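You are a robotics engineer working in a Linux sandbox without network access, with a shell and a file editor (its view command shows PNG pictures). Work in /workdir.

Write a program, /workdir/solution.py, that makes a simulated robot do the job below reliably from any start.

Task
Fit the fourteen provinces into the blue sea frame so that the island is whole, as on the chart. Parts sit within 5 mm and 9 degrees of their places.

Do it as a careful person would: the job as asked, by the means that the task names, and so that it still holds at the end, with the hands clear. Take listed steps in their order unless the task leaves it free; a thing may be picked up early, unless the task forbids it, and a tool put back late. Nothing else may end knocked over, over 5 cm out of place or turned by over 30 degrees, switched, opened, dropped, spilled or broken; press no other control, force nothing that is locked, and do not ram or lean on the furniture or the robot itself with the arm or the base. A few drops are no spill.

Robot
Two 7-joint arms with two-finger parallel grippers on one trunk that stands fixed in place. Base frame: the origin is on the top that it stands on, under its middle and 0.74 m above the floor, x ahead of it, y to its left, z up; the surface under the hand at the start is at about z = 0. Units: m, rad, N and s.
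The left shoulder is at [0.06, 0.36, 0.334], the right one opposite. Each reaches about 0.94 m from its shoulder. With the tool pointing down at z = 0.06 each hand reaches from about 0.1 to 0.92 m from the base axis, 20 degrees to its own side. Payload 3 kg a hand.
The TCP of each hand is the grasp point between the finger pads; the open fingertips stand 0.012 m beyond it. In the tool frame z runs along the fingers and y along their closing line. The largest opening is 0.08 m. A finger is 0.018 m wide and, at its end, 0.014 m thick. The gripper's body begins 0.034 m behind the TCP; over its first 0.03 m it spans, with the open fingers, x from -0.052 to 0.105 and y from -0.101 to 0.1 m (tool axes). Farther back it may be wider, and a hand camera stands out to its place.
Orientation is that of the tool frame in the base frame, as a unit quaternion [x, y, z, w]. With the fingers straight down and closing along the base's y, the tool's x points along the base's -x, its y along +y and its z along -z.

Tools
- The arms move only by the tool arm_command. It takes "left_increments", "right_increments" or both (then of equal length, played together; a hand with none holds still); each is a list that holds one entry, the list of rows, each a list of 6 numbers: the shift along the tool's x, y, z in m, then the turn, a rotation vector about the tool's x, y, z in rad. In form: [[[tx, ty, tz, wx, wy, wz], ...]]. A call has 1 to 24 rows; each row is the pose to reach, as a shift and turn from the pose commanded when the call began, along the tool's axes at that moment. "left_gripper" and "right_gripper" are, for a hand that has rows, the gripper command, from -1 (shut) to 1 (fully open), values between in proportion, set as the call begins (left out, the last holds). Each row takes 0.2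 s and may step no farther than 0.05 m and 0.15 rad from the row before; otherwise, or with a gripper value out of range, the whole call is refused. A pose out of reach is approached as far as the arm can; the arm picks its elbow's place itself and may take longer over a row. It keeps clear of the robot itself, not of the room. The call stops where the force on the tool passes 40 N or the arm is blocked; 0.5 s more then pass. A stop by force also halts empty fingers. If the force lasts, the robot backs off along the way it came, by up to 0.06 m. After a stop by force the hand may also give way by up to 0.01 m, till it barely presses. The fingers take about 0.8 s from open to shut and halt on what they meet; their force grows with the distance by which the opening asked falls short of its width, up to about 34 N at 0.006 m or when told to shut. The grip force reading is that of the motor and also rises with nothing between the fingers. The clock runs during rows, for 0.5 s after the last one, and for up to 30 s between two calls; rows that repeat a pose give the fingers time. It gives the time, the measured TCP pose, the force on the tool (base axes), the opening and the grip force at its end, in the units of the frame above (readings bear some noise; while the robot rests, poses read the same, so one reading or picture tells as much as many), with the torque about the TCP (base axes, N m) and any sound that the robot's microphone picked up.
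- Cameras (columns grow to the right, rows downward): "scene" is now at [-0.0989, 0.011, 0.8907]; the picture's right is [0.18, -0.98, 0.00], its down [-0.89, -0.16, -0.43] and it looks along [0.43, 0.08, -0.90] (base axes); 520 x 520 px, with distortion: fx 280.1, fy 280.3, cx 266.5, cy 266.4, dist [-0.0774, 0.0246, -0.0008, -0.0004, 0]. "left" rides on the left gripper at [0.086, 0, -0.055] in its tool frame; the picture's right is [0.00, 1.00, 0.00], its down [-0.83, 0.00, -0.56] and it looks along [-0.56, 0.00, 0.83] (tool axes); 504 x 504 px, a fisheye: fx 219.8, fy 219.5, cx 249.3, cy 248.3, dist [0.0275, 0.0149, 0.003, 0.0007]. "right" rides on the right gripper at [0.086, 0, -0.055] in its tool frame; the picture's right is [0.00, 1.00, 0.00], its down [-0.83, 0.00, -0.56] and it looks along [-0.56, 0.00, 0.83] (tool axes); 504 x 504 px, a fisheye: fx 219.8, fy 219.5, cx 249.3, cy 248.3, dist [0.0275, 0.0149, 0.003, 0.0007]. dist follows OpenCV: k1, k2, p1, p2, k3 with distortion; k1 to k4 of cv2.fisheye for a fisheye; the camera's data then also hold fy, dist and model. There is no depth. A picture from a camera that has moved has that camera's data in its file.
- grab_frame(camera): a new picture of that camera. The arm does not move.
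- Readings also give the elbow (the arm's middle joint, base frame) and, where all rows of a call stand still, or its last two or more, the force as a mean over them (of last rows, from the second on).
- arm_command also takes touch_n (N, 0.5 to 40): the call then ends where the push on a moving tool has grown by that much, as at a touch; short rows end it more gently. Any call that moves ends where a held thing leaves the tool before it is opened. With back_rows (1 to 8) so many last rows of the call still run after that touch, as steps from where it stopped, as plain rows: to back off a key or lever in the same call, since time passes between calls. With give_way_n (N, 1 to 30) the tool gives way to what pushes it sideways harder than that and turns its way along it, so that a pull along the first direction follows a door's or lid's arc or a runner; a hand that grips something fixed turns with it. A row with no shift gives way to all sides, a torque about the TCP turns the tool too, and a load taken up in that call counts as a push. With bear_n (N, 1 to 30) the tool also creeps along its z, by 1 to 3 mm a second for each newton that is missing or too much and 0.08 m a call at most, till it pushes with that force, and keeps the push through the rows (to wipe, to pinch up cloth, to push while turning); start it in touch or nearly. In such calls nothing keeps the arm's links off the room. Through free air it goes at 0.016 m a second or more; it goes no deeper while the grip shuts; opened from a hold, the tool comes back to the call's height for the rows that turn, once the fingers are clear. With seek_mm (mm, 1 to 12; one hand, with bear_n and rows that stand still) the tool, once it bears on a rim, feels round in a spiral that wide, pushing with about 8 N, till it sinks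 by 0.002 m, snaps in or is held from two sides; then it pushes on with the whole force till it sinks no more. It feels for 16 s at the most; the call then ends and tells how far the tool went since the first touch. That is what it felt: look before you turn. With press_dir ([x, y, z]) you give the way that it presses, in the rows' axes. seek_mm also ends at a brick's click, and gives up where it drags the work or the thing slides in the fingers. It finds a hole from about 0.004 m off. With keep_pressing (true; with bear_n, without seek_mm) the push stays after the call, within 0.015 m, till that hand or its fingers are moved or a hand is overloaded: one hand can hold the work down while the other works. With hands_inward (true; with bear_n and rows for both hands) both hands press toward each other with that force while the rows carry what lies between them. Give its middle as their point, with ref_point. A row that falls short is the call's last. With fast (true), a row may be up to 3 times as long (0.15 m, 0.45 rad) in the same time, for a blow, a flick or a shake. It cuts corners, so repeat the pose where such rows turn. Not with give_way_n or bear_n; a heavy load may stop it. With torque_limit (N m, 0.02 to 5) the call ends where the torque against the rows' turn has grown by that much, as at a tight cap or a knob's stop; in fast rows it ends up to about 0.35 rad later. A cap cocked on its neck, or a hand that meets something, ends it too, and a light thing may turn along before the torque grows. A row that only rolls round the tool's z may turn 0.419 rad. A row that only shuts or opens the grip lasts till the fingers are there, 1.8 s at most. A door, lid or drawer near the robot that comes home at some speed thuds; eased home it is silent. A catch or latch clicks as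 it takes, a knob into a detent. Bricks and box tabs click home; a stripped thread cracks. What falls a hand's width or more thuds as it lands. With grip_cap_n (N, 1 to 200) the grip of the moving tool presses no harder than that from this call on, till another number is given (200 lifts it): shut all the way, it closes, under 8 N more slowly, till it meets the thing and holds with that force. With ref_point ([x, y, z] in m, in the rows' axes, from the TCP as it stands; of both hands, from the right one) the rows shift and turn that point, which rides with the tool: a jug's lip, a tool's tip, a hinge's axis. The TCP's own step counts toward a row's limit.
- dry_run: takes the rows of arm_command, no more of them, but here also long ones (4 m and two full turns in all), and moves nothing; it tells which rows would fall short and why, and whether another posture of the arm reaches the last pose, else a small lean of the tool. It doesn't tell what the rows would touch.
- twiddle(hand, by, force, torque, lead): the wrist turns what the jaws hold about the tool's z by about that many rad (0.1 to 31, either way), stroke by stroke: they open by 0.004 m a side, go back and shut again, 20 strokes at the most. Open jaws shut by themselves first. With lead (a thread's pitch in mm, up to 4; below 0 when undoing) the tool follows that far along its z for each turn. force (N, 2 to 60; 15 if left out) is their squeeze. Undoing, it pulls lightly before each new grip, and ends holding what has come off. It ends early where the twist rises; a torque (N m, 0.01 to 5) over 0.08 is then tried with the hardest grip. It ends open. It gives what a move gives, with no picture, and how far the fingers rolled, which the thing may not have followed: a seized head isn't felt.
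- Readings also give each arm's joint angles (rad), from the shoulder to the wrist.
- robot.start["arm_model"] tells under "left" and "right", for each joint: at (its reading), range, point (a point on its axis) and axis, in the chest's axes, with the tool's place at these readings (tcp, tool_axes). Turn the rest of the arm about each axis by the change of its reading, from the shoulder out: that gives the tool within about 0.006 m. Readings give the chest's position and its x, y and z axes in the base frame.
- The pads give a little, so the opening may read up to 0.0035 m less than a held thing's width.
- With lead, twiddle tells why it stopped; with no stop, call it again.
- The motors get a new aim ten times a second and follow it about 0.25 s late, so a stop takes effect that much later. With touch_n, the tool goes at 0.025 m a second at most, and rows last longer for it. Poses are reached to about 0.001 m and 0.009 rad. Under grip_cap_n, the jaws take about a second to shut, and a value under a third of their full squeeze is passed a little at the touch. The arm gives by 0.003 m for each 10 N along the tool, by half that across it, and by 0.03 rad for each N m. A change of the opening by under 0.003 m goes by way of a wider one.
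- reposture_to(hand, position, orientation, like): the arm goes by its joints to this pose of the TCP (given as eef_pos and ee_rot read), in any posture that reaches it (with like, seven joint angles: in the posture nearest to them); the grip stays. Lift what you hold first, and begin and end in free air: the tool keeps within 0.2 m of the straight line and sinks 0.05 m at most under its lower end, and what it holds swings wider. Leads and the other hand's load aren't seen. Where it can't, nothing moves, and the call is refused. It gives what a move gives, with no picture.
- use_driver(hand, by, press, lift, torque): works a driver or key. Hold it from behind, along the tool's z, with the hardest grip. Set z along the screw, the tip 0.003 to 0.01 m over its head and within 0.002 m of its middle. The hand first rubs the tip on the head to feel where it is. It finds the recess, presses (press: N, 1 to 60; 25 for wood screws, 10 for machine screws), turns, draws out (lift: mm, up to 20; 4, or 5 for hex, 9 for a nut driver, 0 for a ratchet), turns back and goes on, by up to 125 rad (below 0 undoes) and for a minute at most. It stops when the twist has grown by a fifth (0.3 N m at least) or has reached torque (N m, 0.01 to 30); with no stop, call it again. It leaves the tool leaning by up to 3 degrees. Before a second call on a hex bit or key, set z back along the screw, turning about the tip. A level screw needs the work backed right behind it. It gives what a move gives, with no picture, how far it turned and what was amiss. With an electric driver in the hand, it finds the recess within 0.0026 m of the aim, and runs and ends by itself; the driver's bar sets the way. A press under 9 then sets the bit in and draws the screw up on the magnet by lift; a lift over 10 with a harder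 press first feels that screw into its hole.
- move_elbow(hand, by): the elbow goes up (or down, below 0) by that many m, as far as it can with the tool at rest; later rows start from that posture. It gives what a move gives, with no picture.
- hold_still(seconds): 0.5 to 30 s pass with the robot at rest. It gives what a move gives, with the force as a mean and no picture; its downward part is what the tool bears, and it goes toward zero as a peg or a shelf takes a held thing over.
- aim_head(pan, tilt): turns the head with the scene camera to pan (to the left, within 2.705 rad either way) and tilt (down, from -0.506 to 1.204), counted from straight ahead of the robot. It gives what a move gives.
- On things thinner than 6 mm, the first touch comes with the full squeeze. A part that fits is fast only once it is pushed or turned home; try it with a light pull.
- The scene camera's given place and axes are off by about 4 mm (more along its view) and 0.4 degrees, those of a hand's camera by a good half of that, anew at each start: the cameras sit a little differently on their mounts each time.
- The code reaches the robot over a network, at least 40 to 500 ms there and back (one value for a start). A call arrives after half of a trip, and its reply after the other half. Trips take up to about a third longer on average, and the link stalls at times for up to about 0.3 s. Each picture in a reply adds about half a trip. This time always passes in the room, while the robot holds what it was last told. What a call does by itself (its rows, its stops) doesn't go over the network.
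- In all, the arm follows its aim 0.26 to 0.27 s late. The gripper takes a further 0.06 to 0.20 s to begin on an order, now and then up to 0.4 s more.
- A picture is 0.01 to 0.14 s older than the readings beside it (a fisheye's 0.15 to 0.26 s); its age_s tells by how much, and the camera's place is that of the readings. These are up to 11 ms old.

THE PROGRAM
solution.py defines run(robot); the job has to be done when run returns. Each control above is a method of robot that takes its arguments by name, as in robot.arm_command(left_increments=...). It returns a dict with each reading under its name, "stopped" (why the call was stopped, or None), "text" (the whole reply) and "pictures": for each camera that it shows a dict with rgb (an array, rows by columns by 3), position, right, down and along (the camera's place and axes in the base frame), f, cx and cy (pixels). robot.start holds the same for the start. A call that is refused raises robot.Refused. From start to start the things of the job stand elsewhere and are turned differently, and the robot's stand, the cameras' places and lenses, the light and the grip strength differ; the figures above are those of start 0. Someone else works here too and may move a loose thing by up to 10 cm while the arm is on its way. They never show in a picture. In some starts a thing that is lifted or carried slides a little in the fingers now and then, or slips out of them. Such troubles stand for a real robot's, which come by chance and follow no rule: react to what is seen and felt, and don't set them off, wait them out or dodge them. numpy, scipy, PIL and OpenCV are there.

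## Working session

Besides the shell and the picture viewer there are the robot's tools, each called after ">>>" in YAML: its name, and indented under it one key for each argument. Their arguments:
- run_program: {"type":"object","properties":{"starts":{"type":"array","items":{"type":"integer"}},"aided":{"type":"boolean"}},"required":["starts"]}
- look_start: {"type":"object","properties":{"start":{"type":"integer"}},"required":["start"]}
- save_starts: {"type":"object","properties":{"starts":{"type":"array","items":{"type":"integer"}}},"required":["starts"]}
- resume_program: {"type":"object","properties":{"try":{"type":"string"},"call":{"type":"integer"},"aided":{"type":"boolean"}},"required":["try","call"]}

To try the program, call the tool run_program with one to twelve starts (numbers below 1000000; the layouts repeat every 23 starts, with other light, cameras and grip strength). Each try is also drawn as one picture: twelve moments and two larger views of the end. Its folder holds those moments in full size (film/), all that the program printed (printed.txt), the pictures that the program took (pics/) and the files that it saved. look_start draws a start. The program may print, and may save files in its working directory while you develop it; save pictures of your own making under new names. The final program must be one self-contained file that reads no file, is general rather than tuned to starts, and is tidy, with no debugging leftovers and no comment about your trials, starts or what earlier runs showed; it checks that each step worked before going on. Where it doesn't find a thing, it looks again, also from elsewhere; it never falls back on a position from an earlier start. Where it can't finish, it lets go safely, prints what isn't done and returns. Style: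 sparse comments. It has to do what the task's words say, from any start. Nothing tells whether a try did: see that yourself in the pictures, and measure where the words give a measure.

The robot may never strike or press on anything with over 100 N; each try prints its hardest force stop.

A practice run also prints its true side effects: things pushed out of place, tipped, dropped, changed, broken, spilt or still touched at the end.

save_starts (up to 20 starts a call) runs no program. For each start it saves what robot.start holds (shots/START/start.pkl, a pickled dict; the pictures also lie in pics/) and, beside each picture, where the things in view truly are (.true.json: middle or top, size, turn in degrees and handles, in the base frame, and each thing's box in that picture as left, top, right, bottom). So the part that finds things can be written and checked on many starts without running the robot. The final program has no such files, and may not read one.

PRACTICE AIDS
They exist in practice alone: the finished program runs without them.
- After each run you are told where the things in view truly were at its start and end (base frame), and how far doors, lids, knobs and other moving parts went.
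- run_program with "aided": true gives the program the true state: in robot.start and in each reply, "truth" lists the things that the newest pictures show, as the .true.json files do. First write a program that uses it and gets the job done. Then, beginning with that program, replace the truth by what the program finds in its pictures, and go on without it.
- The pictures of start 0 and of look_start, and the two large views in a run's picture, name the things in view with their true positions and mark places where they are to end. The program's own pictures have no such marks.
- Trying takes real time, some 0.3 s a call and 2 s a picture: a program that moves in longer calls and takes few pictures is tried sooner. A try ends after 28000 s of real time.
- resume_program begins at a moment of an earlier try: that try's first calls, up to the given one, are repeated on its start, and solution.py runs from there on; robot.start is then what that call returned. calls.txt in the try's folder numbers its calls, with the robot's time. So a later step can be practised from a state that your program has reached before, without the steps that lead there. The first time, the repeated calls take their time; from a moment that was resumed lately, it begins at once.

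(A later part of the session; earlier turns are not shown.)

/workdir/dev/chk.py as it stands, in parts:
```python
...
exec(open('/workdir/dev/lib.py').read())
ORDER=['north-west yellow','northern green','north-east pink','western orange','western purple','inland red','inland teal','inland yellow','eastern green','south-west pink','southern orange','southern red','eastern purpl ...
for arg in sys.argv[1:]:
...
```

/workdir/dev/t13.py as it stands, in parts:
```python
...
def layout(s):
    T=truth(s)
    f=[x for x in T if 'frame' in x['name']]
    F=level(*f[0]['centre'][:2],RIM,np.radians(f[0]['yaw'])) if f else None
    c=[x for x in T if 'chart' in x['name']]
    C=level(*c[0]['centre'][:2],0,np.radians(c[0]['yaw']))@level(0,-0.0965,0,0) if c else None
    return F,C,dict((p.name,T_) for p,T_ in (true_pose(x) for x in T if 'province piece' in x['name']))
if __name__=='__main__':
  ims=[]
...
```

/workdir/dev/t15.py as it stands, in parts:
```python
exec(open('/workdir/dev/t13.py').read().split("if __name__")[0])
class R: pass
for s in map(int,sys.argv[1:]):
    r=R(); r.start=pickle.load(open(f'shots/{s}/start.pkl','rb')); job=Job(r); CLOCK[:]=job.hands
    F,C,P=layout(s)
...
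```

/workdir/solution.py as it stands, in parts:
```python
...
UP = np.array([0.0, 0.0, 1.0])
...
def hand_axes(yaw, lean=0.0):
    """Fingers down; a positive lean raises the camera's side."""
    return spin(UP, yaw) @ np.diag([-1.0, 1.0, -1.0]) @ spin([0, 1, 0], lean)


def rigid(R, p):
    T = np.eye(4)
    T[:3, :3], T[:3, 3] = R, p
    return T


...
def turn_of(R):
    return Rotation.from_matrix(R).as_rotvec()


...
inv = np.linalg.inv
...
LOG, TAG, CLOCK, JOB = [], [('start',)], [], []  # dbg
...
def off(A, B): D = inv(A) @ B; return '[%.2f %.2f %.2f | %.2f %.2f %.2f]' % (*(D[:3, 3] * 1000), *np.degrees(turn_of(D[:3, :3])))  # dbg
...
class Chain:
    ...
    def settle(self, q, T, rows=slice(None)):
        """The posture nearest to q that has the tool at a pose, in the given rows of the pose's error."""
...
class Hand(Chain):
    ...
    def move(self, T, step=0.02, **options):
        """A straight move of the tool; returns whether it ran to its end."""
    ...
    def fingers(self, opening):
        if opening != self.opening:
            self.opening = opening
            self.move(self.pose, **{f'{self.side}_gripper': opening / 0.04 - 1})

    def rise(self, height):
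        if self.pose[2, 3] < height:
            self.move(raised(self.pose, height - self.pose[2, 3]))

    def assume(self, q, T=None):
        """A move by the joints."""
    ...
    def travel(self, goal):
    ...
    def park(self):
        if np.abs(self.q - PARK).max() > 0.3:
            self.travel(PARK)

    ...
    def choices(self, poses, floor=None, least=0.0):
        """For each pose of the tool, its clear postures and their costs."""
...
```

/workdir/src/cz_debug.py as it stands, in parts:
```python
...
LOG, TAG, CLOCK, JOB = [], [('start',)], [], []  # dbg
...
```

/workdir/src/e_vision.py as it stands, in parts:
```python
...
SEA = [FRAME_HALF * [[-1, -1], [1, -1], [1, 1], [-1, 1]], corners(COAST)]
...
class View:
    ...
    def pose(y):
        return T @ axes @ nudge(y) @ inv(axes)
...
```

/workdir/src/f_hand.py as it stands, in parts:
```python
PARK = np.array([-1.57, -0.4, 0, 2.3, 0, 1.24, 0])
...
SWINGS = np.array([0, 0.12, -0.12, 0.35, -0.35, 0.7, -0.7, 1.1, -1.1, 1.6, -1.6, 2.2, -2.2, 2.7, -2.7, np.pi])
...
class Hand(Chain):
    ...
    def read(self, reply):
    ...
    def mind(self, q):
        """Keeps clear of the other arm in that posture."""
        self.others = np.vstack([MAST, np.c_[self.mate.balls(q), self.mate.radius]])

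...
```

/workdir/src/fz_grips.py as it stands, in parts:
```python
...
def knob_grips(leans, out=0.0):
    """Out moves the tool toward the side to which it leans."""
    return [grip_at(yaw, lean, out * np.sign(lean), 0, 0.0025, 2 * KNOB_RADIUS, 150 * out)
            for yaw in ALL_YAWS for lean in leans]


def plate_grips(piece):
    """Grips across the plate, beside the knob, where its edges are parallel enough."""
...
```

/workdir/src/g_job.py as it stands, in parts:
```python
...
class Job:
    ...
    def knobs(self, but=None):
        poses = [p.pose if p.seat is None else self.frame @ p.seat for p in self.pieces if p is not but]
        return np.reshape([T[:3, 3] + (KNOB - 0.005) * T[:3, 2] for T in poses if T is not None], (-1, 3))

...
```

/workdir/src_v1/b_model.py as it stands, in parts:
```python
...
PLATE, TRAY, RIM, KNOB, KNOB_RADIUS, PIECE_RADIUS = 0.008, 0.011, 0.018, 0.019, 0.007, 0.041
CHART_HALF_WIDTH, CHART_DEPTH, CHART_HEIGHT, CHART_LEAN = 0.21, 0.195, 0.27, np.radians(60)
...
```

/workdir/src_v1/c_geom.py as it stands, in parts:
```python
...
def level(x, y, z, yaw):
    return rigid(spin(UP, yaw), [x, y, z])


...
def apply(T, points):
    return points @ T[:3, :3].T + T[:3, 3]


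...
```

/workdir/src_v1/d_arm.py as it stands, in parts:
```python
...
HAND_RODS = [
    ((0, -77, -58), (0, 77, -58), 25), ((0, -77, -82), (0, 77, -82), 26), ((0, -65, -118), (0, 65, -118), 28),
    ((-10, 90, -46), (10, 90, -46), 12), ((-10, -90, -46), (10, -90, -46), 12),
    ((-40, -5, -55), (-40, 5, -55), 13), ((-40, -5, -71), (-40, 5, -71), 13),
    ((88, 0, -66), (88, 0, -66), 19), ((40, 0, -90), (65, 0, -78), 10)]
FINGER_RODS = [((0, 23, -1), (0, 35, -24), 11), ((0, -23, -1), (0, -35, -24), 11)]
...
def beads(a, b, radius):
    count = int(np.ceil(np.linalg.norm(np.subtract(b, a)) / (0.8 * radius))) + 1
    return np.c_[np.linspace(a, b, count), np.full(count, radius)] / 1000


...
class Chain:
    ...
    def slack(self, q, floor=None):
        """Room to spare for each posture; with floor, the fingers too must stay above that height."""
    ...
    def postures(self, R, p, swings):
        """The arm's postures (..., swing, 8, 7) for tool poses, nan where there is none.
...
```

```bash
cd /workdir && python3 dev/t13.py 6 11 17 18 && cat > dev/t16.py <<'EOF'
exec(open('/workdir/dev/t13.py').read().split("if __name__")[0])
class R: pass
def setup(s):
    r=R(); r.start=pickle.load(open(f'shots/{s}/start.pkl','rb')); job=Job(r); CLOCK[:]=job.hands
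    F,C,P=layout(s)
    if C is None: C=level(0.54,F[1,3],0,-np.pi/2)
    job.frame=F; job.room.chart=C; job.room.wall=C[0,3]+CHART_DEPTH+CHART_HALF_WIDTH*abs(C[0,0])
    for p in job.pieces: p.pose=P.get(p.name); p.trust=1
    things=np.vstack([job.knobs()[:,:2],apply(F,np.c_[SEA[0],np.zeros(4)])[:,:2]]); job.table=Delaunay(things)
    job.room.span=things[:,1].min()-.15,things[:,1].max()+.15; job.room.wall=max(job.room.wall,things[:,0].max()+PIECE_RADIUS)
    for h in job.hands: h.q=PARK.copy(); h.mind(PARK)
    return job
def parts(self,q):
    q=q[None]
    balls, r = self.balls(q), self.radius
    far, wrist, trunk, body = self.link >= 3, self.link >= 5, self.link <= 2, (self.link >= 5) & (self.link < 8)
    a, b = balls[:, wrist], balls[:, trunk]
    own=(cdist(a[0],b[0])-r[trunk]).min(1)-r[wrist]
    rest = (cdist(balls[:, far].reshape(-1, 3), self.others[:, :3]) - self.others[:, 3]).min(1)-r[far]
    height = balls[..., 2] - r
    near = cdist(balls[:, body].reshape(-1, 3), self.room.knobs).min(1)-r[body]
    return 'own %.4f (link %d) rest %.3f floor %.4f knob %.4f lim %.3f'%(own.min(),self.link[wrist][own.argmin()],rest.min(),height[:,body].min(),near.min(),np.minimum(q - self.low, self.high - q).min())
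if __name__=='__main__':
  for s,n in ((6,'northern green'),(11,'northern green'),(17,'southern orange')):
    job=setup(s); p=[p for p in job.pieces if p.name==n][0]
    for o in job.pieces[:job.pieces.index(p)]: o.seat=o.home
    job.room.knobs=job.knobs(p)
    print(s,n,p.pose[:2,3])
    sets={'knob%.2f/%.3f'%(l,o):knob_grips([l],o) for l,o in((-.25,.004),(-.35,.005),(-.45,.005),(-.45,.008),(-.55,.008),(.7,.004),(.9,.006),(1.1,.006))}; sets['plate']=plate_grips(p)
    for k,gs in sets.items():
        best=(-9,)
        for h in job.hands:
            poses=np.array([p.pose@g.pose for g in gs]); q=h.postures(poses[:,:3,:3],poses[:,:3,3],SWINGS).reshape(-1,7); q=q[~np.isnan(q[:,0])]
            if len(q):
                sl=h.slack(q); i=sl.argmax()
                if sl[i]>best[0]: best=(sl[i],h.side,q[i],parts(h,q[i]))
        print('  ',k,len(gs),*best)
EOF
python3 dev/t16.py
```

```text
6 northern green [0.118  0.2381]
   knob-0.25/0.004 24 -0.011986764460993657 right [ 1.6884  0.6589 -0.1738  2.0636  0.8575  0.314  -1.3569] own 0.1647 (link 5) rest 0.018 floor 0.0475 knob 0.0416 lim 0.865
   knob-0.35/0.005 24 -0.004161260463372604 right [ 1.3193  0.6504  0.1942  2.1169  0.737   0.1387 -1.373 ] own 0.1608 (link 5) rest 0.026 floor 0.0376 knob 0.0376 lim 0.690
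   knob-0.45/0.005 24 -0.0012739818200662896 right [ 1.3079  0.6594  0.2268  2.0764  1.1717  0.1388 -1.7937] own 0.1638 (link 5) rest 0.029 floor 0.0273 knob 0.0339 lim 0.690
   knob-0.45/0.008 24 0.0016190792925681735 right [ 1.2859  0.6577  0.2462  2.0851  1.1647  0.13   -1.7968] own 0.1631 (link 5) rest 0.032 floor 0.0273 knob 0.0330 lim 0.681
   knob-0.55/0.008 24 -0.02174672639154118 right [ 2.8043  1.4828 -1.1698  2.1271  2.1798  0.79   -0.9249] own 0.1600 (link 5) rest 0.014 floor 0.0168 knob 0.0500 lim 0.033
   knob0.70/0.004 24 -0.004249279873597713 right [ 1.7231  0.6645 -0.2755  2.0612  1.9371  0.5537  0.7679] own 0.1648 (link 5) rest 0.026 floor 0.0287 knob 0.0238 lim 0.900
   knob0.90/0.006 24 -0.027271857853603323 right [ 0.1866  1.5926  1.1727  2.2579 -2.7909  1.28   -1.4269] own 0.1493 (link 5) rest 0.005 floor 0.0149 knob 0.0719 lim 0.046
   knob1.10/0.006 24 -0.07108447078698188 right [ 0.2231  1.503   1.1448  1.821   2.5257 -0.0782 -1.027 ] own 0.1798 (link 5) rest 0.030 floor 0.0003 knob 0.0048 lim 0.200
   plate 36 0.009155210276820924 right [ 1.237   0.6611  0.2611  2.1531  0.7087  0.0931 -1.3871] own 0.1581 (link 5) rest 0.039 floor 0.0288 knob 0.0246 lim 0.644
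11 northern green [0.097  0.4751]
   knob-0.25/0.004 24 -0.02611458016196883 left [-0.6631  0.4154 -0.7091  2.914  -2.3056 -0.1777 -1.4141] own 0.0039 (link 8) rest 0.382 floor 0.0475 knob 0.1542 lim 0.098
   knob-0.35/0.005 24 -0.01855139407453428 left [-0.8753  0.5141 -0.5927  2.8012 -2.4075 -0.3444 -0.8914] own 0.0114 (link 7) rest 0.407 floor 0.0377 knob 0.1405 lim 0.207
   knob-0.45/0.005 24 -0.01834315056995996 left [-0.7564  0.6304 -0.6708  2.7366 -2.3763 -0.4849 -0.8893] own 0.0117 (link 8) rest 0.422 floor 0.0273 knob 0.1396 lim 0.066
   knob-0.45/0.008 24 -0.0154454939034443 left [-0.7469  0.6363 -0.6785  2.7287 -2.3721 -0.495  -0.8905] own 0.0146 (link 8) rest 0.423 floor 0.0273 knob 0.1394 lim 0.056
   knob-0.55/0.008 24 -0.021791448270787713 left [-1.9567  0.7069  0.6185  2.6295  2.5942 -0.5405  0.7804] own 0.0088 (link 8) rest 0.414 floor 0.0167 knob 0.1502 lim 0.010
   knob0.70/0.004 24 -0.01904521948497046 left [-2.3924  0.3373  0.8379  3.0095 -0.5773  0.7138  0.4121] own 0.0110 (link 8) rest 0.335 floor 0.0287 knob 0.1373 lim 0.002
   knob0.90/0.006 24 -0.02723055103019724 left [ 0.7398  1.2226 -1.0349  2.8101  1.1124  1.4622 -1.0141] own 0.0062 (link 8) rest 0.268 floor 0.0149 knob 0.0845 lim 0.202
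   knob1.10/0.006 24 -0.07095936984663065 left [ 1.5225  1.5892 -0.8412  2.7924  1.2108  1.6618 -1.283 ] own -0.0110 (link 8) rest 0.055 floor 0.0003 knob 0.0549 lim 0.114
   plate 36 -0.005310524083573093 left [-1.1453  0.5355 -0.4167  2.7207 -2.4725 -0.3535 -0.6527] own 0.0247 (link 8) rest 0.415 floor 0.0289 knob 0.1485 lim 0.197
17 southern orange [0.0615 0.2414]
   knob-0.25/0.004 24 -0.02880540722452027 left [ 1.046   0.4285  0.8318  3.0006  1.9288 -0.2429  1.5803] own 0.0012 (link 7) rest 0.025 floor 0.0475 knob 0.1448 lim 0.011
   knob-0.35/0.005 24 -0.02094425705050358 left [ 1.0876  0.5228  0.6463  2.8141  2.3746 -0.3443  0.9812] own 0.0091 (link 7) rest 0.009 floor 0.0377 knob 0.1390 lim 0.198
   knob-0.45/0.005 24 -0.019898436842802406 right [ 2.7774  1.3238 -1.139   2.0966  2.0323  0.838  -1.1616] own 0.1621 (link 5) rest 0.010 floor 0.0273 knob 0.1354 lim 0.060
   knob-0.45/0.008 24 -0.01703613380668319 right [ 2.7885  1.3317 -1.1446  2.1076  2.0409  0.8476 -1.1619] own 0.1613 (link 5) rest 0.013 floor 0.0273 knob 0.1328 lim 0.049
   knob-0.55/0.008 24 -0.02169259018943803 right [-0.2505 -1.4618  1.9875  2.1136  2.1415  0.7373 -0.8556] own 0.1608 (link 5) rest 0.009 floor 0.0168 knob 0.1512 lim 0.241
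   knob0.70/0.004 24 -0.020901128168170035 right [ 0.1443  1.6929  1.2038  2.1687 -2.4868  0.8861 -2.114 ] own 0.1566 (link 5) rest 0.009 floor 0.0288 knob 0.0403 lim 0.010
   knob0.90/0.006 24 -0.027372860090022502 left [ 2.3077  0.3925 -0.5925  2.8842  0.4066  0.8982 -0.2907] own 0.0112 (link 8) rest 0.026 floor 0.0149 knob 0.1166 lim 0.128
   knob1.10/0.006 24 -0.07099347117147192 right [-0.3243 -1.6054  1.9357  1.7289 -2.4903 -0.2383  1.1074] own 0.1844 (link 5) rest -0.005 floor 0.0003 knob 0.1334 lim 0.098
   plate 29 -0.0022117474016393086 right [ 0.482   1.0951  0.9777  2.1052 -1.7891  0.6266  1.0498] own 0.1616 (link 5) rest 0.028 floor 0.0289 knob 0.1021 lim 0.608
```

View /workdir/dev/m0.png

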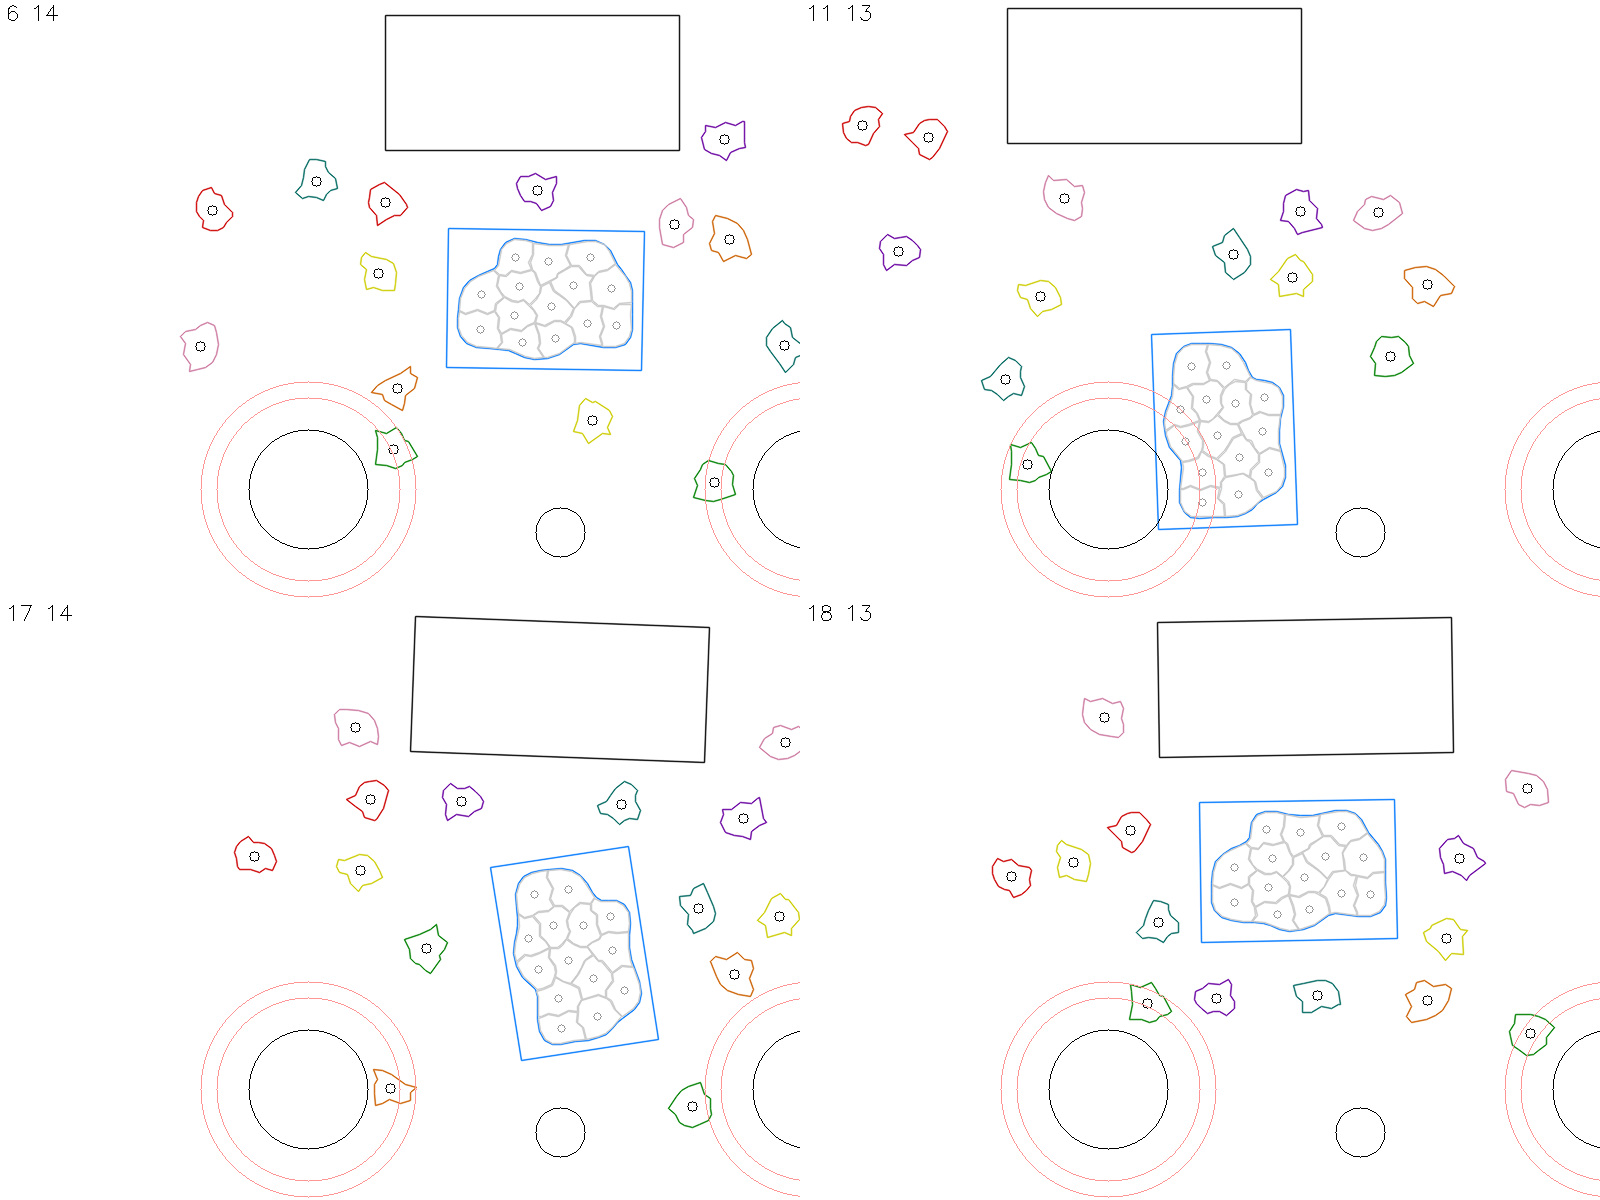

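```bash
cd /workdir && cat dev/armexp.py | head -60; cat dev/exp5b.py | head -60; ls runs; head -c 2500 runs/007_start14/printed.txt; echo; head -c 2500 runs/008_start14/printed.txt
```

```text
import time, pickle
np.set_printoptions(precision=4, suppress=True, linewidth=200)
LOG = []
class Arm:
    def __init__(s, robot, side):
        s.r, s.side = robot, side
        s.c = Chain(robot.start['arm_model'][side], np.array(robot.start['chest position']))
        s.take(robot.start)
    def take(s, r):
        s.last = r
        s.p = np.array(r[s.side + '_eef_pos']); s.R = Rot.from_quat(r[s.side + '_ee_rot']).as_matrix(); s.q = np.array(r[s.side + '_joint angles'])
    def rep(s, r, p, R, tag, t0, c0):
        s.take(r)
        print(tag, s.side, np.array(p), 'err', (s.p - p) * 1000, 'rot', Rot.from_matrix(s.R @ R.T).as_rotvec(), r['stopped'], s.q, 'real %.1f sim %.1f' % (time.time() - t0, r['clock'] - c0))
    def move(s, p, R, hold=0, step=0.045, **kw):
        t0, c0 = time.time(), CL[0]
        d = s.R.T @ (np.array(p) - s.p); w = Rot.from_matrix(s.R.T @ R).as_rotvec()
        n = int(max(1, np.ceil(np.linalg.norm(d) / step), np.ceil(np.linalg.norm(w) / 0.14)))
        rows = [list(d * (i + 1) / n) + list(w * (i + 1) / n) for i in range(n)]
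        rows += rows[-1:] * min(hold, 24 - n)
        r = s.r.arm_command(**{s.side + '_increments': [rows]}, **kw)
        s.rep(r, p, R, 'move', t0, c0); CL[0] = r['clock']
    def go(s, p, R, q5=None):
        t0, c0 = time.time(), CL[0]
        Q = s.c.postures(np.array(p), R, np.arange(-3.6, 2.05, 0.02)).reshape(-1, 7); Q = Q[~np.isnan(Q[:, 0])]
        cost = np.abs(Q - s.q).sum(1) + 2 * np.abs(Q[:, 2]) + (0 if q5 is None else 10 * np.abs(Q[:, 4] - q5))
        q = Q[np.argmin(cost)]
        try:
            r = s.r.reposture_to(hand=s.side, position=list(p), orientation=list(Rot.from_matrix(R).as_quat()), like=list(q))
        except s.r.Refused as e:
            print('refused', p, q, e); return
        s.rep(r, p, R, 'go', t0, c0); CL[0] = r['clock']; print('    dq', s.q - q, [l for l in r['text'].split('\n') if ':' not in l or l.split(':')[0] not in r])
    def pic(s):
        r = s.r.grab_frame(camera=s.side)
        LOG.append(dict(pic=r['pictures'][s.side], side=s.side, read=s.last, truth=r.get('truth')))
CL = [0]
def run(robot):
    room, L, R = setup(robot)
    B = np.array([0.06, 0.36, 0]); out = []
    jobs = []
    for bear in (0, -0.8, -1.57, 0.8):
        for rel, lean in ((np.pi, 0), (np.pi, -0.25), (np.pi, -0.45), (np.pi + 0.4, -0.4), (np.pi - 0.4, -0.4), (0, 0.7), (1.57, 0)):
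            if bear in (0, -1.57) or lean in (-0.45, 0.7): jobs.append((L, B, bear, rel, lean))
    for rel, lean in ((np.pi, 0), (np.pi, -0.45), (1.57, 0)): jobs.append((L, B * 0, 0.3, rel, lean)); jobs.append((L, B * 0, 1.3, rel, lean))
    for bear in (-0.8, -1.57):
        for rel, lean in ((np.pi, 0), (np.pi, -0.25), (np.pi, -0.45), (0, 0.7), (1.57, 0)): jobs.append((R, B, bear, rel, lean))
    last = L
    for h, C, bear, rel, lean in jobs:
        if h is not last: last.travel(PARK); last = h
        u = np.array([np.cos(bear), np.sin(bear), 0]); Rm = hand_axes(bear + rel, lean)
        r0 = 0.14 if rel != 1.57 else 0.2
        q = h.best(rigid(Rm, C + u * r0 + [0, 0, 0.05]))
        if q is None: print('none', bear, rel, lean); continue
        for k in range(1, 6):
            if q is not None: q = h.settle(q, Rm, C + u * (r0 + 0.01 * k) + [0, 0, 0.05 + 0.005 * k])
        if q is None or h.slack(q[None])[0] < 0.01: print('no start', bear, rel, lean); continue
        if not h.travel(q): continue
        h.rows(rigid(Rm, C + u * (r0 + 0.03) + [0, 0, 0.05]))
        T = rigid(Rm, C + u * 0.06 + [0, 0, 0.05]); D = inv(h.pose) @ T
        why = robot.dry_run(**{h.side + '_increments': [[D[:3, 3].tolist() + [0, 0, 0]]]})['text']
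        h.rows(T, step=0.01)
        print(h.side, C[:2], bear, '%.2f' % rel, lean, 'r %.3f' % np.linalg.norm(h.pose[:2, 3] - C[:2]), 'z %.3f' % h.pose[2, 3], 'slack', h.slack(h.q[None]), h.q, why[42:100], h.last['stopped'])
        out.append((h.side, h.q, h.mate.q, why))
        h.rows(rigid(Rm, C + u * (r0 + 0.05) + [0, 0, 0.08]))
    pickle.dump(out, open('bound.pkl', 'wb'))
003_start11
004_start0
005_start0
006_start0
007_start14
008_start14
009_start0
010_start0
011_start0
012_start0
go right [ 0.45 -0.4   0.3 ] err [-0.2  0.  -0.2] rot [ 0.002 -0.002  0.004] None [-0.094 -0.44  -0.009  2.609 -0.002  0.972 -0.105] real 1.1 sim 1.5
    dq [ 0.0029 -0.0015 -0.0039  0.0007  0.0006  0.0002 -0.005 ] []
go left [0.42 0.09 0.2 ] err [-0.3 -0.4  0. ] rot [0.002 0.    0.   ] None [ 0.572 -0.077  0.072  2.545  0.007  0.675  0.639] real 1.1 sim 1.8
    dq [-0.0338 -0.0002  0.0341  0.0005  0.0023  0.0012 -0.001 ] []
go left [0.337 0.    0.06 ] err [-0.3  0.6 -0.6] rot [0.002 0.    0.   ] None [ 0.906  0.311  0.007  2.536 -0.01   0.297  0.925] real 1.0 sim 1.5
    dq [-0.0007  0.0011  0.0002  0.0017 -0.0029 -0.0004  0.005 ] []
down p [337.2  -0.1  48.4] rot [0. 0. 0.] [ 0.904  0.346  0.009  2.527 -0.01   0.271  0.923] None [0.7, 0.8, -0.4]
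up   p [336.6   0.6  60.2] rot [0. 0. 0.] [ 0.904  0.307  0.009  2.538 -0.01   0.297  0.922] None [0.4, 0.0, -0.2]
down p [336.8   0.5  48.3] rot [0. 0. 0.] [ 0.904  0.344  0.009  2.529 -0.01   0.271  0.923] None [-0.1, -0.6, 0.1]
up   p [336.7   0.8  60.4] rot [0. 0. 0.] [ 0.902  0.307  0.01   2.538 -0.01   0.298  0.922] None [-0.4, -0.1, -0.5]
down p [336.2   0.3  47.2] rot [0. 0. 0.] [ 0.904  0.347  0.009  2.527 -0.012  0.267  0.923] None [0.4, -0.8, 0.2]
up   p [337.1   0.4  59.3] rot [0. 0. 0.] [ 0.902  0.311  0.01   2.536 -0.01   0.295  0.923] None [-0.3, -0.4, -1.2]
down p [337.8   0.   47.8] rot [0. 0. 0.] [ 0.902  0.347  0.01   2.525 -0.012  0.271  0.923] None [0.3, -0.6, 0.5]
up   p [337.5   0.1  59.7] rot [0. 0. 0.] [ 0.901  0.311  0.01   2.534 -0.012  0.297  0.923] None [-0.2, -0.5, -0.9]
go left [0.337 0.    0.06 ] err [ 0.6 -0.  -0.5] rot [0. 0. 0.] None [ 0.901  0.311  0.01   2.532 -0.01   0.297  0.922] real 1.2 sim 0.8
    dq [-0.0057  0.0011  0.0032 -0.0023 -0.0029 -0.0004  0.002 ] []
down touch p [337.   -0.4  47.9] rot [0. 0. 0.] [ 0.902  0.347  0.01   2.525 -0.012  0.271  0.925] None [-0.5, 0.1, 0.2]
go left [0.337 0.    0.06 ] err [-0.2  0.1  0. ] rot [0. 0. 0.] None [ 0.902  0.309  0.012  2.534 -0.012  0.298  0.923] real 0.6 sim 0.8
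    dq [-0.0047 -0.0009  0.0052 -0.0003 -0.0049  0.0006  0.003 ] []
down touch p [337.1   0.5  48.2] rot [0. 0. 0.] [ 0.901  0.346  0.01   2.527 -0.014  0.269  0.923] None [0.5, 0.1, 0.6]
go left [0.337 0.    0.06 ] err [ 0.3  0.5 -0.1] rot [0. 0. 0.] None [ 0.901  0.309  0.012  2.536 -0.012  0.297  0.923] real 0.6 sim 0.9
    dq [-0.0057 -0.0009  0.0052  0.0017 -0.0049 -0.0004  0.003 ] []
down touch p [337.6   0.   47.2] rot [0. 0. 0.] [ 0.901  0.349  0.01   2.5
left [0.06 0.36] 0 3.14 0 r 0.155 z 0.050 slack [0.003] [ 0.145  0.117  0.223  2.998  2.431 -0.038  1.073] the arm would meet the robot's body; short by 0.095 m and  None
left [0.06 0.36] 0 3.14 -0.25 r 0.142 z 0.050 slack [0.016] [-0.4    0.349  0.564  2.812  2.646 -0.319  0.649] the arm would meet the robot's body; short by 0.082 m and  None
no start 0 3.141592653589793 -0.45
no start 0 3.541592653589793 -0.4
no start 0 2.741592653589793 -0.4
left [0.06 0.36] 0 0.00 0.7 r 0.143 z 0.050 slack [0.01] [ 1.531  0.431 -1.237  2.972  0.667  0.922 -0.48 ] the arm would meet the robot's body; short by 0.084 m and  None
left [0.06 0.36] 0 1.57 0 r 0.202 z 0.051 slack [-0.001] [-0.483  0.164  0.873  3.016  1.772 -0.124  0.175] the arm would meet the robot's body; short by 0.142 m and  None
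no start -0.8 3.141592653589793 -0.45
left [0.06 0.36] -0.8 0.00 0.7 r 0.146 z 0.050 slack [0.012] [ 2.313  0.421 -1.223  2.964  0.651  0.918 -0.466] the arm would meet the robot's body; short by 0.087 m and  None
no start -1.57 3.141592653589793 0
no start -1.57 3.141592653589793 -0.25
no start -1.57 3.141592653589793 -0.45
no start -1.57 3.541592653589793 -0.4
no start -1.57 2.741592653589793 -0.4
no start -1.57 0 0.7
no start -1.57 1.57 0
no start 0.8 3.141592653589793 -0.45
left [0.06 0.36] 0.8 0.00 0.7 r 0.139 z 0.050 slack [0.006] [ 0.754  0.421 -1.251  2.988  0.672  0.909 -0.475] the arm would meet the robot's body; short by 0.077 m and  None
left [0. 0.] 0.3 3.14 0 r 0.081 z 0.051 slack [-0.041] [ 1.569  0.159 -0.03   2.896  0.066  0.089 -1.374] the arm would meet the robot's body; short by 0.022 m and  None
no start 1.3 3.141592653589793 0
left [0. 0.] 0.3 3.14 -0.45 r 0.065 z 0.049 slack [-0.025] [ 1.082  0.206  0.445  2.759  1.358  0.356 -2.649] the arm would meet the robot's body; short by 0.006 m and  None
none 1.3 3.141592653589793 -0.45
OTHER [ 1.041  0.055 -0.027  2.907  0.008  0.179 -3.407] [ 0.826  0.056  0.175  2.906 -0.049  0.182 -3.367]
left [0. 0.] 0.3 1.57 0 r 0.135 z 0.049 slack [-0.043] [ 1.168  0.157  0.126  2.913 -0.237  0.075 -2.882] the arm would meet the robot's body; short by 0.075 m and  None
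no start 1.3 1.57 0
right [0.06 0.36] -0.8 3.14 0 r 0.157 z 0.049 slack [-0.009] [ 1.365  0.642  0.028  1.941 -0.044  0.557 -0.923]  the arm would meet the other arm; short by 0.097 m and 0. None
right [0.06 0.36] -0.8 3.14 -0.25 r 0.144 z 0.050 slack [0.016] [ 1.061  0.665  0.325  2.012  0.068  0.36  -1.103]  the arm would meet the robot's body; short by 0.0
```

```bash
cd /workdir && cat > dev/e2.py <<'EOF'


import re
def run(robot):
    job = Job(robot); CLOCK[:], JOB[:] = job.hands, [job]
    L, R = job.hands
    for h in job.hands: h.rise(0.36)
    job.room.chart = level(0.556, 0.29, 0, -np.pi / 2); job.room.wall = 0.75
    R.park()
    B = L.foot; out = []
    for h, bear in ((L, 1.27), (L, 0), (L, -0.8), (L, -1.45), (R, -0.8), (R, -1.45)):
        h.mate.park(); h.mind(PARK)
        u = np.array([np.cos(bear), np.sin(bear), 0])
        (qs, costs), = h.choices([rigid(hand_axes(bear + np.pi, -0.35), B + 0.15 * u + 0.015 * UP)], least=-0.02)
        if not len(qs): print('none', bear); continue
        q = qs[costs.argmin()]
        for k in range(1, 6): q = h.settle(q, rigid(hand_axes(bear + np.pi, -0.35), B + (0.15 + 0.004 * k) * u + (0.015 + 0.011 * k) * UP))
        try: h.travel(q)
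        except Blocked as e: print(e); continue
        print(h.side, bear, h.q)
        for opening in (0.0, 0.027, 0.055, 0.08):
            h.fingers(opening); line = []
            for rel, lean, z in ((0, -0.25, .011), (0, -0.35, .011), (0, -0.45, .011), (0, -0.45, .023), (0, -0.45, .06), (0, -0.6, .023), (0.3, -0.35, .011), (-0.3, -0.35, .011)):
                rows = []
                for r in (0.165, 0.1):
                    D = inv(h.pose) @ rigid(hand_axes(bear + np.pi + rel, lean), B + r * u + z * UP)
                    rows.append(np.r_[D[:3, 3], turn_of(D[:3, :3])].tolist())
                why = robot.dry_run(**{h.side + '_increments': [rows]})['text']
                m = re.findall(r'short by ([0-9.]+) m', why)
                line.append('%.3f%s' % (0.1 + float(m[-1]), '' if len(m) == 1 else '*') if m else 'ok')
                out.append(why)
            print('  open', opening, line)
        print(why)
        if h is L and bear == 1.27:
            h.fingers(0.06)
            for r in (0.15, 0.145, 0.14, 0.136, 0.132, 0.128, 0.124):
                T = rigid(hand_axes(bear + np.pi, -0.45), B + r * u + 0.05 * UP)
                q = h.settle(h.q, T)
                try: h.assume(q, T); print('reposture', r, off(T, h.pose), h.slack(h.q[None]))
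                except Blocked as e: print(r, e); break
            h.move(rigid(hand_axes(bear + np.pi, -0.45), B + 0.11 * u + 0.05 * UP), 0.005); print('rows', np.linalg.norm((h.pose[:3, 3] - B)[:2]), h.reply['text'][-400:])
            h.move(rigid(hand_axes(bear + np.pi, -0.35), B + 0.17 * u + 0.08 * UP))
        h.fingers(0.027)
    pickle.dump(out, open('why.pkl', 'wb'))
EOF
cat src/*.py dev/e2.py > solution.py
```

```text
(no output)
```

>>> run_program:
  starts: [11]
  aided: true

```text
start 11: the program ran to its end; ended at 192 s after 267 calls; force stops 0; side effects: none; picture: runs/013_start11/film.png
truly, at the start (base frame, m): blue sea frame middle [0.146, 0.194, 0.009], turned -178.0 degrees; yellow province piece middle [0.338, 0.458, 0.014], turned -152.0 degrees; green province piece middle [0.099, 0.471, 0.014], turned 0.0 degrees; pink province piece middle [0.457, -0.024, 0.014], turned 120.0 degrees; orange province piece middle [0.354, -0.1, 0.014], turned -158.0 degrees; purple province piece middle [0.4, 0.657, 0.014], turned -88.0 degrees; red province piece middle [0.583, 0.711, 0.014], turned 146.0 degrees; teal province piece middle [0.219, 0.51, 0.014], turned -3.0 degrees; yellow province piece middle [0.366, 0.098, 0.014], turned -178.0 degrees; green province piece middle [0.25, -0.047, 0.014], turned 172.0 degrees; pink province piece middle [0.477, 0.423, 0.014], turned -106.0 degrees; red province piece middle [0.562, 0.615, 0.014], turned -60.0 degrees; purple province piece middle [0.456, 0.088, 0.014], turned -68.0 degrees; teal province piece middle [0.396, 0.182, 0.014], turned -57.0 degrees; island chart middle [0.651, 0.293, 0.133], turned -90.0 degrees; lighthouse lantern middle [0.408, -0.236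, 0.011], turned 180.0 degrees
truly, at the end (base frame, m): blue sea frame middle [0.146, 0.194, 0.009], turned -178.0 degrees; yellow province piece middle [0.338, 0.458, 0.014], turned -152.0 degrees; green province piece middle [0.099, 0.471, 0.014], turned 0.0 degrees; pink province piece middle [0.457, -0.024, 0.014], turned 120.0 degrees; orange province piece middle [0.354, -0.1, 0.014], turned -158.0 degrees; purple province piece middle [0.4, 0.657, 0.014], turned -88.0 degrees; red province piece middle [0.583, 0.711, 0.014], turned 146.0 degrees; teal province piece middle [0.219, 0.51, 0.014], turned -3.0 degrees; yellow province piece middle [0.366, 0.098, 0.014], turned -178.0 degrees; green province piece middle [0.25, -0.047, 0.014], turned 172.0 degrees; pink province piece middle [0.477, 0.423, 0.014], turned -106.0 degrees; red province piece middle [0.562, 0.615, 0.014], turned -60.0 degrees; purple province piece middle [0.456, 0.088, 0.014], turned -68.0 degrees; teal province piece middle [0.396, 0.182, 0.014], turned -57.0 degrees; model fir middle [0.228, -0.148, 0.019], turned 180.0 degrees; orange model boat middle [0.28, -0.21, 0.01], turned -90.0 degrees
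the arm would meet the robot's body; short by 0.039 m and 0.0 rad; no clear posture reaches the last pose from here)
left -0.8 [ 1.253  0.393 -0.532  2.662 -2.803 -0.517 -0.41 ]
  open 0.0 ['0.145', '0.139', '0.132', '0.133', '0.133', '0.120', '0.142', '0.142']
  open 0.027 ['0.145', '0.139', '0.132', '0.133', '0.133', '0.120', '0.142', '0.142']
  open 0.055 ['0.145', '0.139', '0.132', '0.133', '0.133', '0.120', '0.142', '0.142']
  open 0.08 ['0.145', '0.139', '0.132', '0.132', '0.133', '0.120', '0.142', '0.142']
left hand would fall short: row 2 (row 2: the arm would meet the robot's body; short by 0.042 m and 0.0 rad; no clear posture reaches the last pose from here)
left -1.45 [ 1.874  0.389 -0.499  2.658 -2.827 -0.513 -0.375]
  open 0.0 ['0.143', '0.138', '0.132', '0.132', '0.132', '0.118', '0.140', '0.141']
  open 0.027 ['0.143', '0.138', '0.132', '0.132', '0.132', '0.118', '0.140', '0.141']
  open 0.055 ['0.143', '0.138', '0.132', '0.132', '0.132', '0.118', '0.140', '0.141']
  open 0.08 ['0.143', '0.138', '0.132', '0.132', '0.132', '0.118', '0.140', '0.141']
left hand would fall short: row 2 (row 2: the arm would meet the robot's body; short by 0.041 m and 0.0 rad; no clear posture reaches the last pose from here)
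  128 OTHER left [-0.56  -0.001 -0.052  2.42  -1.233  1.048  0.02 ] [-0.108  0.    -0.504  2.419 -1.232  1.049  0.017] [0.105 0.105]
right -0.8 [ 1.312  0.559  0.054  2.065  0.7    0.415 -1.611]
  open 0.0 ['0.146', '0.139', '0.133', '0.134', '0.134', '0.123', '0.142', '0.142']
  open 0.027 ['0.146', '0.139', '0.133', '0.134', '0.134', '0.123', '0.142', '0.143']
  open 0.055 ['0.146', '0.139', '0.133', '0.134', '0.134', '0.123', '0.142', '0.143']
  open 0.08 ['0.146', '0.139', '0.133', '0.134', '0.134', '0.123', '0.142', '0.143']
right hand would fall short: row 2 (row 2: the arm would meet the robot's body; short by 0.043 m and 0.0 rad; no clear posture reaches the last pose from here)
right -1.45 [ 0.389  0.867  0.997  2.239 -1.611  0.492  0.902]
  open 0.0 ['0.143', '0.138', '0.132', '0.132', '0.132', '0.122', '0.141', '0.141']
  open 0.027 ['0.143', '0.137', '0.132', '0.131', '0.132', '0.122', '0.141', '0.139']
  open 0.055 ['0.143', '0.137', '0.132', '0.131', '0.132', '0.122', '0.141', '0.139']
  open 0.08 ['0.143', '0.137', '0.132', '0.131', '0.132', '0.122', '0.141', '0.139']
right hand would fall short: row 2 (row 2: the arm would meet the robot's body; short by 0.039 m and 0.0 rad; no clear posture reaches the last pose from here)
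```

```bash
cd /workdir && head -30 runs/013_start11/printed.txt | cut -c1-400
```

```text
left 1.27 [-0.806  0.394 -0.555  2.663 -2.784 -0.518 -0.436]
  open 0.0 ['0.132', '0.125', '0.120', '0.121', '0.121', '0.120', '0.128', '0.129']
  open 0.027 ['0.132', '0.125', '0.120', '0.121', '0.121', '0.120', '0.128', '0.129']
  open 0.055 ['0.132', '0.125', '0.120', '0.121', '0.121', '0.120', '0.128', '0.129']
  open 0.08 ['0.132', '0.125', '0.120', '0.121', '0.121', '0.120', '0.128', '0.129']
left hand would fall short: row 2 (row 2: the arm would meet the robot's body; short by 0.029 m and 0.0 rad; no clear posture reaches the last pose from here; it does with the tool turned by [-0.506, -0.07, 0.122] rad about the base axes)
reposture 0.15 [0.51 -0.29 -0.02 | 0.02 0.24 0.03] [0.005]
reposture 0.145 [0.49 -0.05 0.32 | -0.07 0.17 0.05] [0.008]
reposture 0.14 [0.41 0.06 0.36 | -0.07 0.17 0.05] [0.004]
reposture 0.136 [0.22 0.00 0.45 | -0.07 0.17 0.05] [0.]
reposture 0.132 [-0.05 0.29 0.58 | -0.07 0.17 0.05] [-0.003]
reposture 0.128 [-0.02 -0.23 0.01 | -0.07 0.17 0.05] [-0.007]
reposture 0.124 [-0.34 0.06 0.05 | -0.07 0.17 0.05] [-0.01]
rows 0.1188330341277206 0.2, 1.0, -0.4]
right_torque: [0.02, 0.0, 0.03]
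right_finger_gap: 0.08
right_grasp_force: 0.1
right_joint angles: [-1.552, -0.401, -0.016, 2.302, -0.009, 1.239, 0.007]
right_elbow: [0.0592, -0.3115, 0.6597]
left joints allow a turn about the tool's z of: [0.0, 0.0]
chest position: [0.0001, 0.0001, 0.334]
chest axes: [[1.0, 0.0, 0.0], [0.0, 1.0, 0.0], [0.0, 0.0, 1.0]]
head pan, tilt: [0.515, 1.087]
left 0 [ 0.443  0.391 -0.522  2.658 -2.815 -0.518 -0.393]
  open 0.0 ['0.144', '0.137', '0.130', '0.131', '0.131', '0.118', '0.139', '0.139']
  open 0.027 ['0.144', '0.137', '0.130', '0.131', '0.131', '0.118', '0.139', '0.139']
  open 0.055 ['0.144', '0.137', '0.130', '0.131', '0.131', '0.118', '0.139', '0.139']
  open 0.08 ['0.144', '0.137', '0.130', '0.131', '0.131', '0.118', '0.139', '0.139']
left hand would fall short: row 2 (row 2: the arm would meet the robot's body; short by 0.039 m and 0.0 rad; no clear posture reaches the last pose from here)
left -0.8 [ 1.253  0.393 -0.532  2.662 -2.803 -0.517 -0.41 ]
```

```bash
cd /workdir && cat > dev/t17.py <<'EOF'
exec(open('/workdir/dev/t16.py').read().split("if __name__")[0])
job=setup(11); L,R=job.hands
base=L.link==0; bc,br=L.centre[base],L.radius[base]
data={1.27:[132,125,120,121,121,120,128,129],0:[144,137,130,131,131,118,139,139],-.8:[145,139,132,133,133,120,142,142],-1.45:[143,138,132,132,132,118,140,141]}
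cases=((0, -0.25, .011), (0, -0.35, .011), (0, -0.45, .011), (0, -0.45, .023), (0, -0.45, .06), (0, -0.6, .023), (0.3, -0.35, .011), (-0.3, -0.35, .011))
H=np.vstack([beads(*r) for r in HAND_RODS]); Fi=np.vstack([beads(*r) for r in FINGER_RODS])
for bear,rs in data.items():
    u=np.array([np.cos(bear),np.sin(bear),0]); o=[]
    for r,(rel,lean,z) in zip(rs,cases):
        T=rigid(hand_axes(bear+np.pi+rel,lean),L.foot+u*r/1e3+z*UP)
        o.append('%.0f/%.0f'%tuple(1e3*(cdist(apply(T,S[:,:3]),bc)-br-S[:,3:]).min() for S in (H,Fi)))
    print(bear,o)
for bear,r,rel,lean in((0,155,np.pi,0),(0,142,np.pi,-.25),(0,143,0,.7),(-.8,146,0,.7),(.8,139,0,.7),(0,202,1.57,0),(-.8,157,np.pi,0)):
    u=np.array([np.cos(bear),np.sin(bear),0]);T=rigid(hand_axes(bear+rel,lean),L.foot+u*r/1e3+.05*UP)
    print(bear,r,rel,lean,'%.0f/%.0f'%tuple(1e3*(cdist(apply(T,S[:,:3]),bc)-br-S[:,3:]).min() for S in (H,Fi)))
EOF
python3 dev/t17.py; cat runs/008_start14/printed.txt | cut -c1-90 | tail -14
```

```text
none 1.3 3.141592653589793 -0.45
OTHER [ 1.041  0.055 -0.027  2.907  0.008  0.179 -3.407] [ 0.826  0.056  0.175  2.906 -0.0
left [0. 0.] 0.3 1.57 0 r 0.135 z 0.049 slack [-0.043] [ 1.168  0.157  0.126  2.913 -0.237
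no start 1.3 1.57 0
right [0.06 0.36] -0.8 3.14 0 r 0.157 z 0.049 slack [-0.009] [ 1.365  0.642  0.028  1.941 
right [0.06 0.36] -0.8 3.14 -0.25 r 0.144 z 0.050 slack [0.016] [ 1.061  0.665  0.325  2.0
right [0.06 0.36] -0.8 3.14 -0.45 r 0.132 z 0.050 slack [0.015] [ 0.794  0.761  0.586  2.0
right [0.06 0.36] -0.8 0.00 0.7 r 0.146 z 0.051 slack [0.015] [0.449 0.967 0.871 2.117 0.0
right [0.06 0.36] -0.8 1.57 0 r 0.210 z 0.050 slack [0.013] [ 1.302  0.578  0.017  2.061 -
no start -1.57 3.141592653589793 0
no start -1.57 3.141592653589793 -0.25
no start -1.57 3.141592653589793 -0.45
no start -1.57 0 0.7
no start -1.57 1.57 0Traceback (most recent call last):
  File "/workdir/dev/t17.py", line 1, in <module>
    exec(open('/workdir/dev/t16.py').read().split("if __name__")[0])
    ~~~~^^^^^^^^^^^^^^^^^^^^^^^^^^^^^^^^^^^^^^^^^^^^^^^^^^^^^^^^^^^^
  File "<string>", line 1
    exec(open('/workdir/dev/t13.py').read().split("
                                                  ^
SyntaxError: unterminated string literal (detected at line 1)
```

View /workdir/runs/013_start11/film.png

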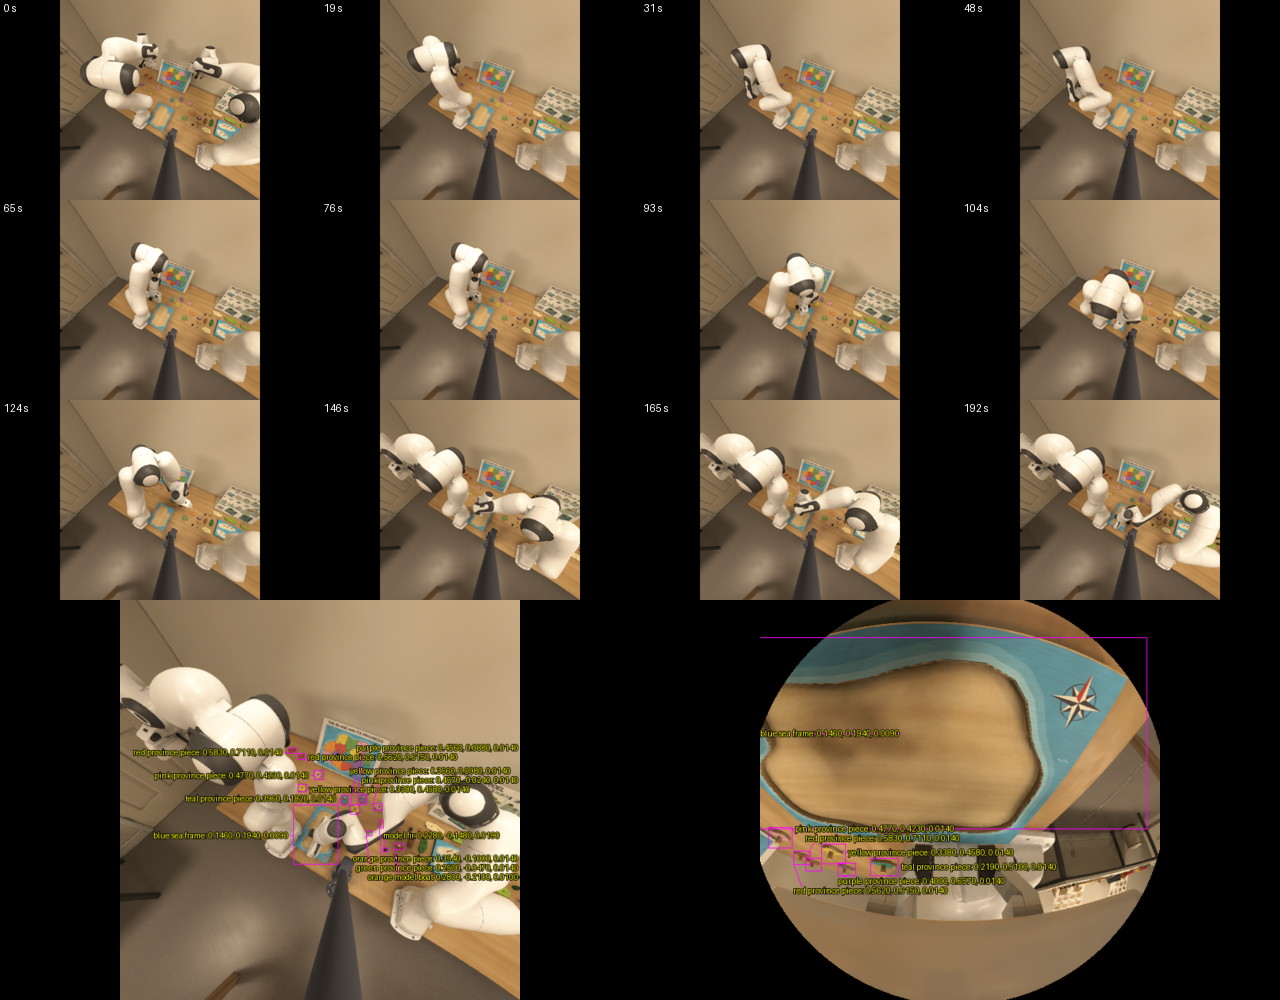

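```bash
cd /workdir && sed -i "1s/.*/exec(open('\/workdir\/dev\/t16.py').read().rsplit('if __name__',1)[0])/" dev/t17.py && python3 dev/t17.py
```

```text
1.27 ['9/16', '8/9', '10/4', '13/8', '27/22', '22/7', '11/5', '12/9']
0 ['28/48', '28/41', '28/34', '31/37', '37/43', '28/24', '29/36', '29/36']
-0.8 ['23/33', '24/27', '24/21', '27/23', '39/36', '24/11', '27/29', '27/24']
-1.45 ['19/27', '21/22', '22/16', '24/18', '37/31', '20/5', '22/18', '23/18']
0 155 3.141592653589793 0 31/66
0 142 3.141592653589793 -0.25 34/54
0 143 0 0.7 30/55
-0.8 146 0 0.7 33/44
0.8 139 0 0.7 26/37
0 202 1.57 0 26/78
-0.8 157 3.141592653589793 0 27/53
```

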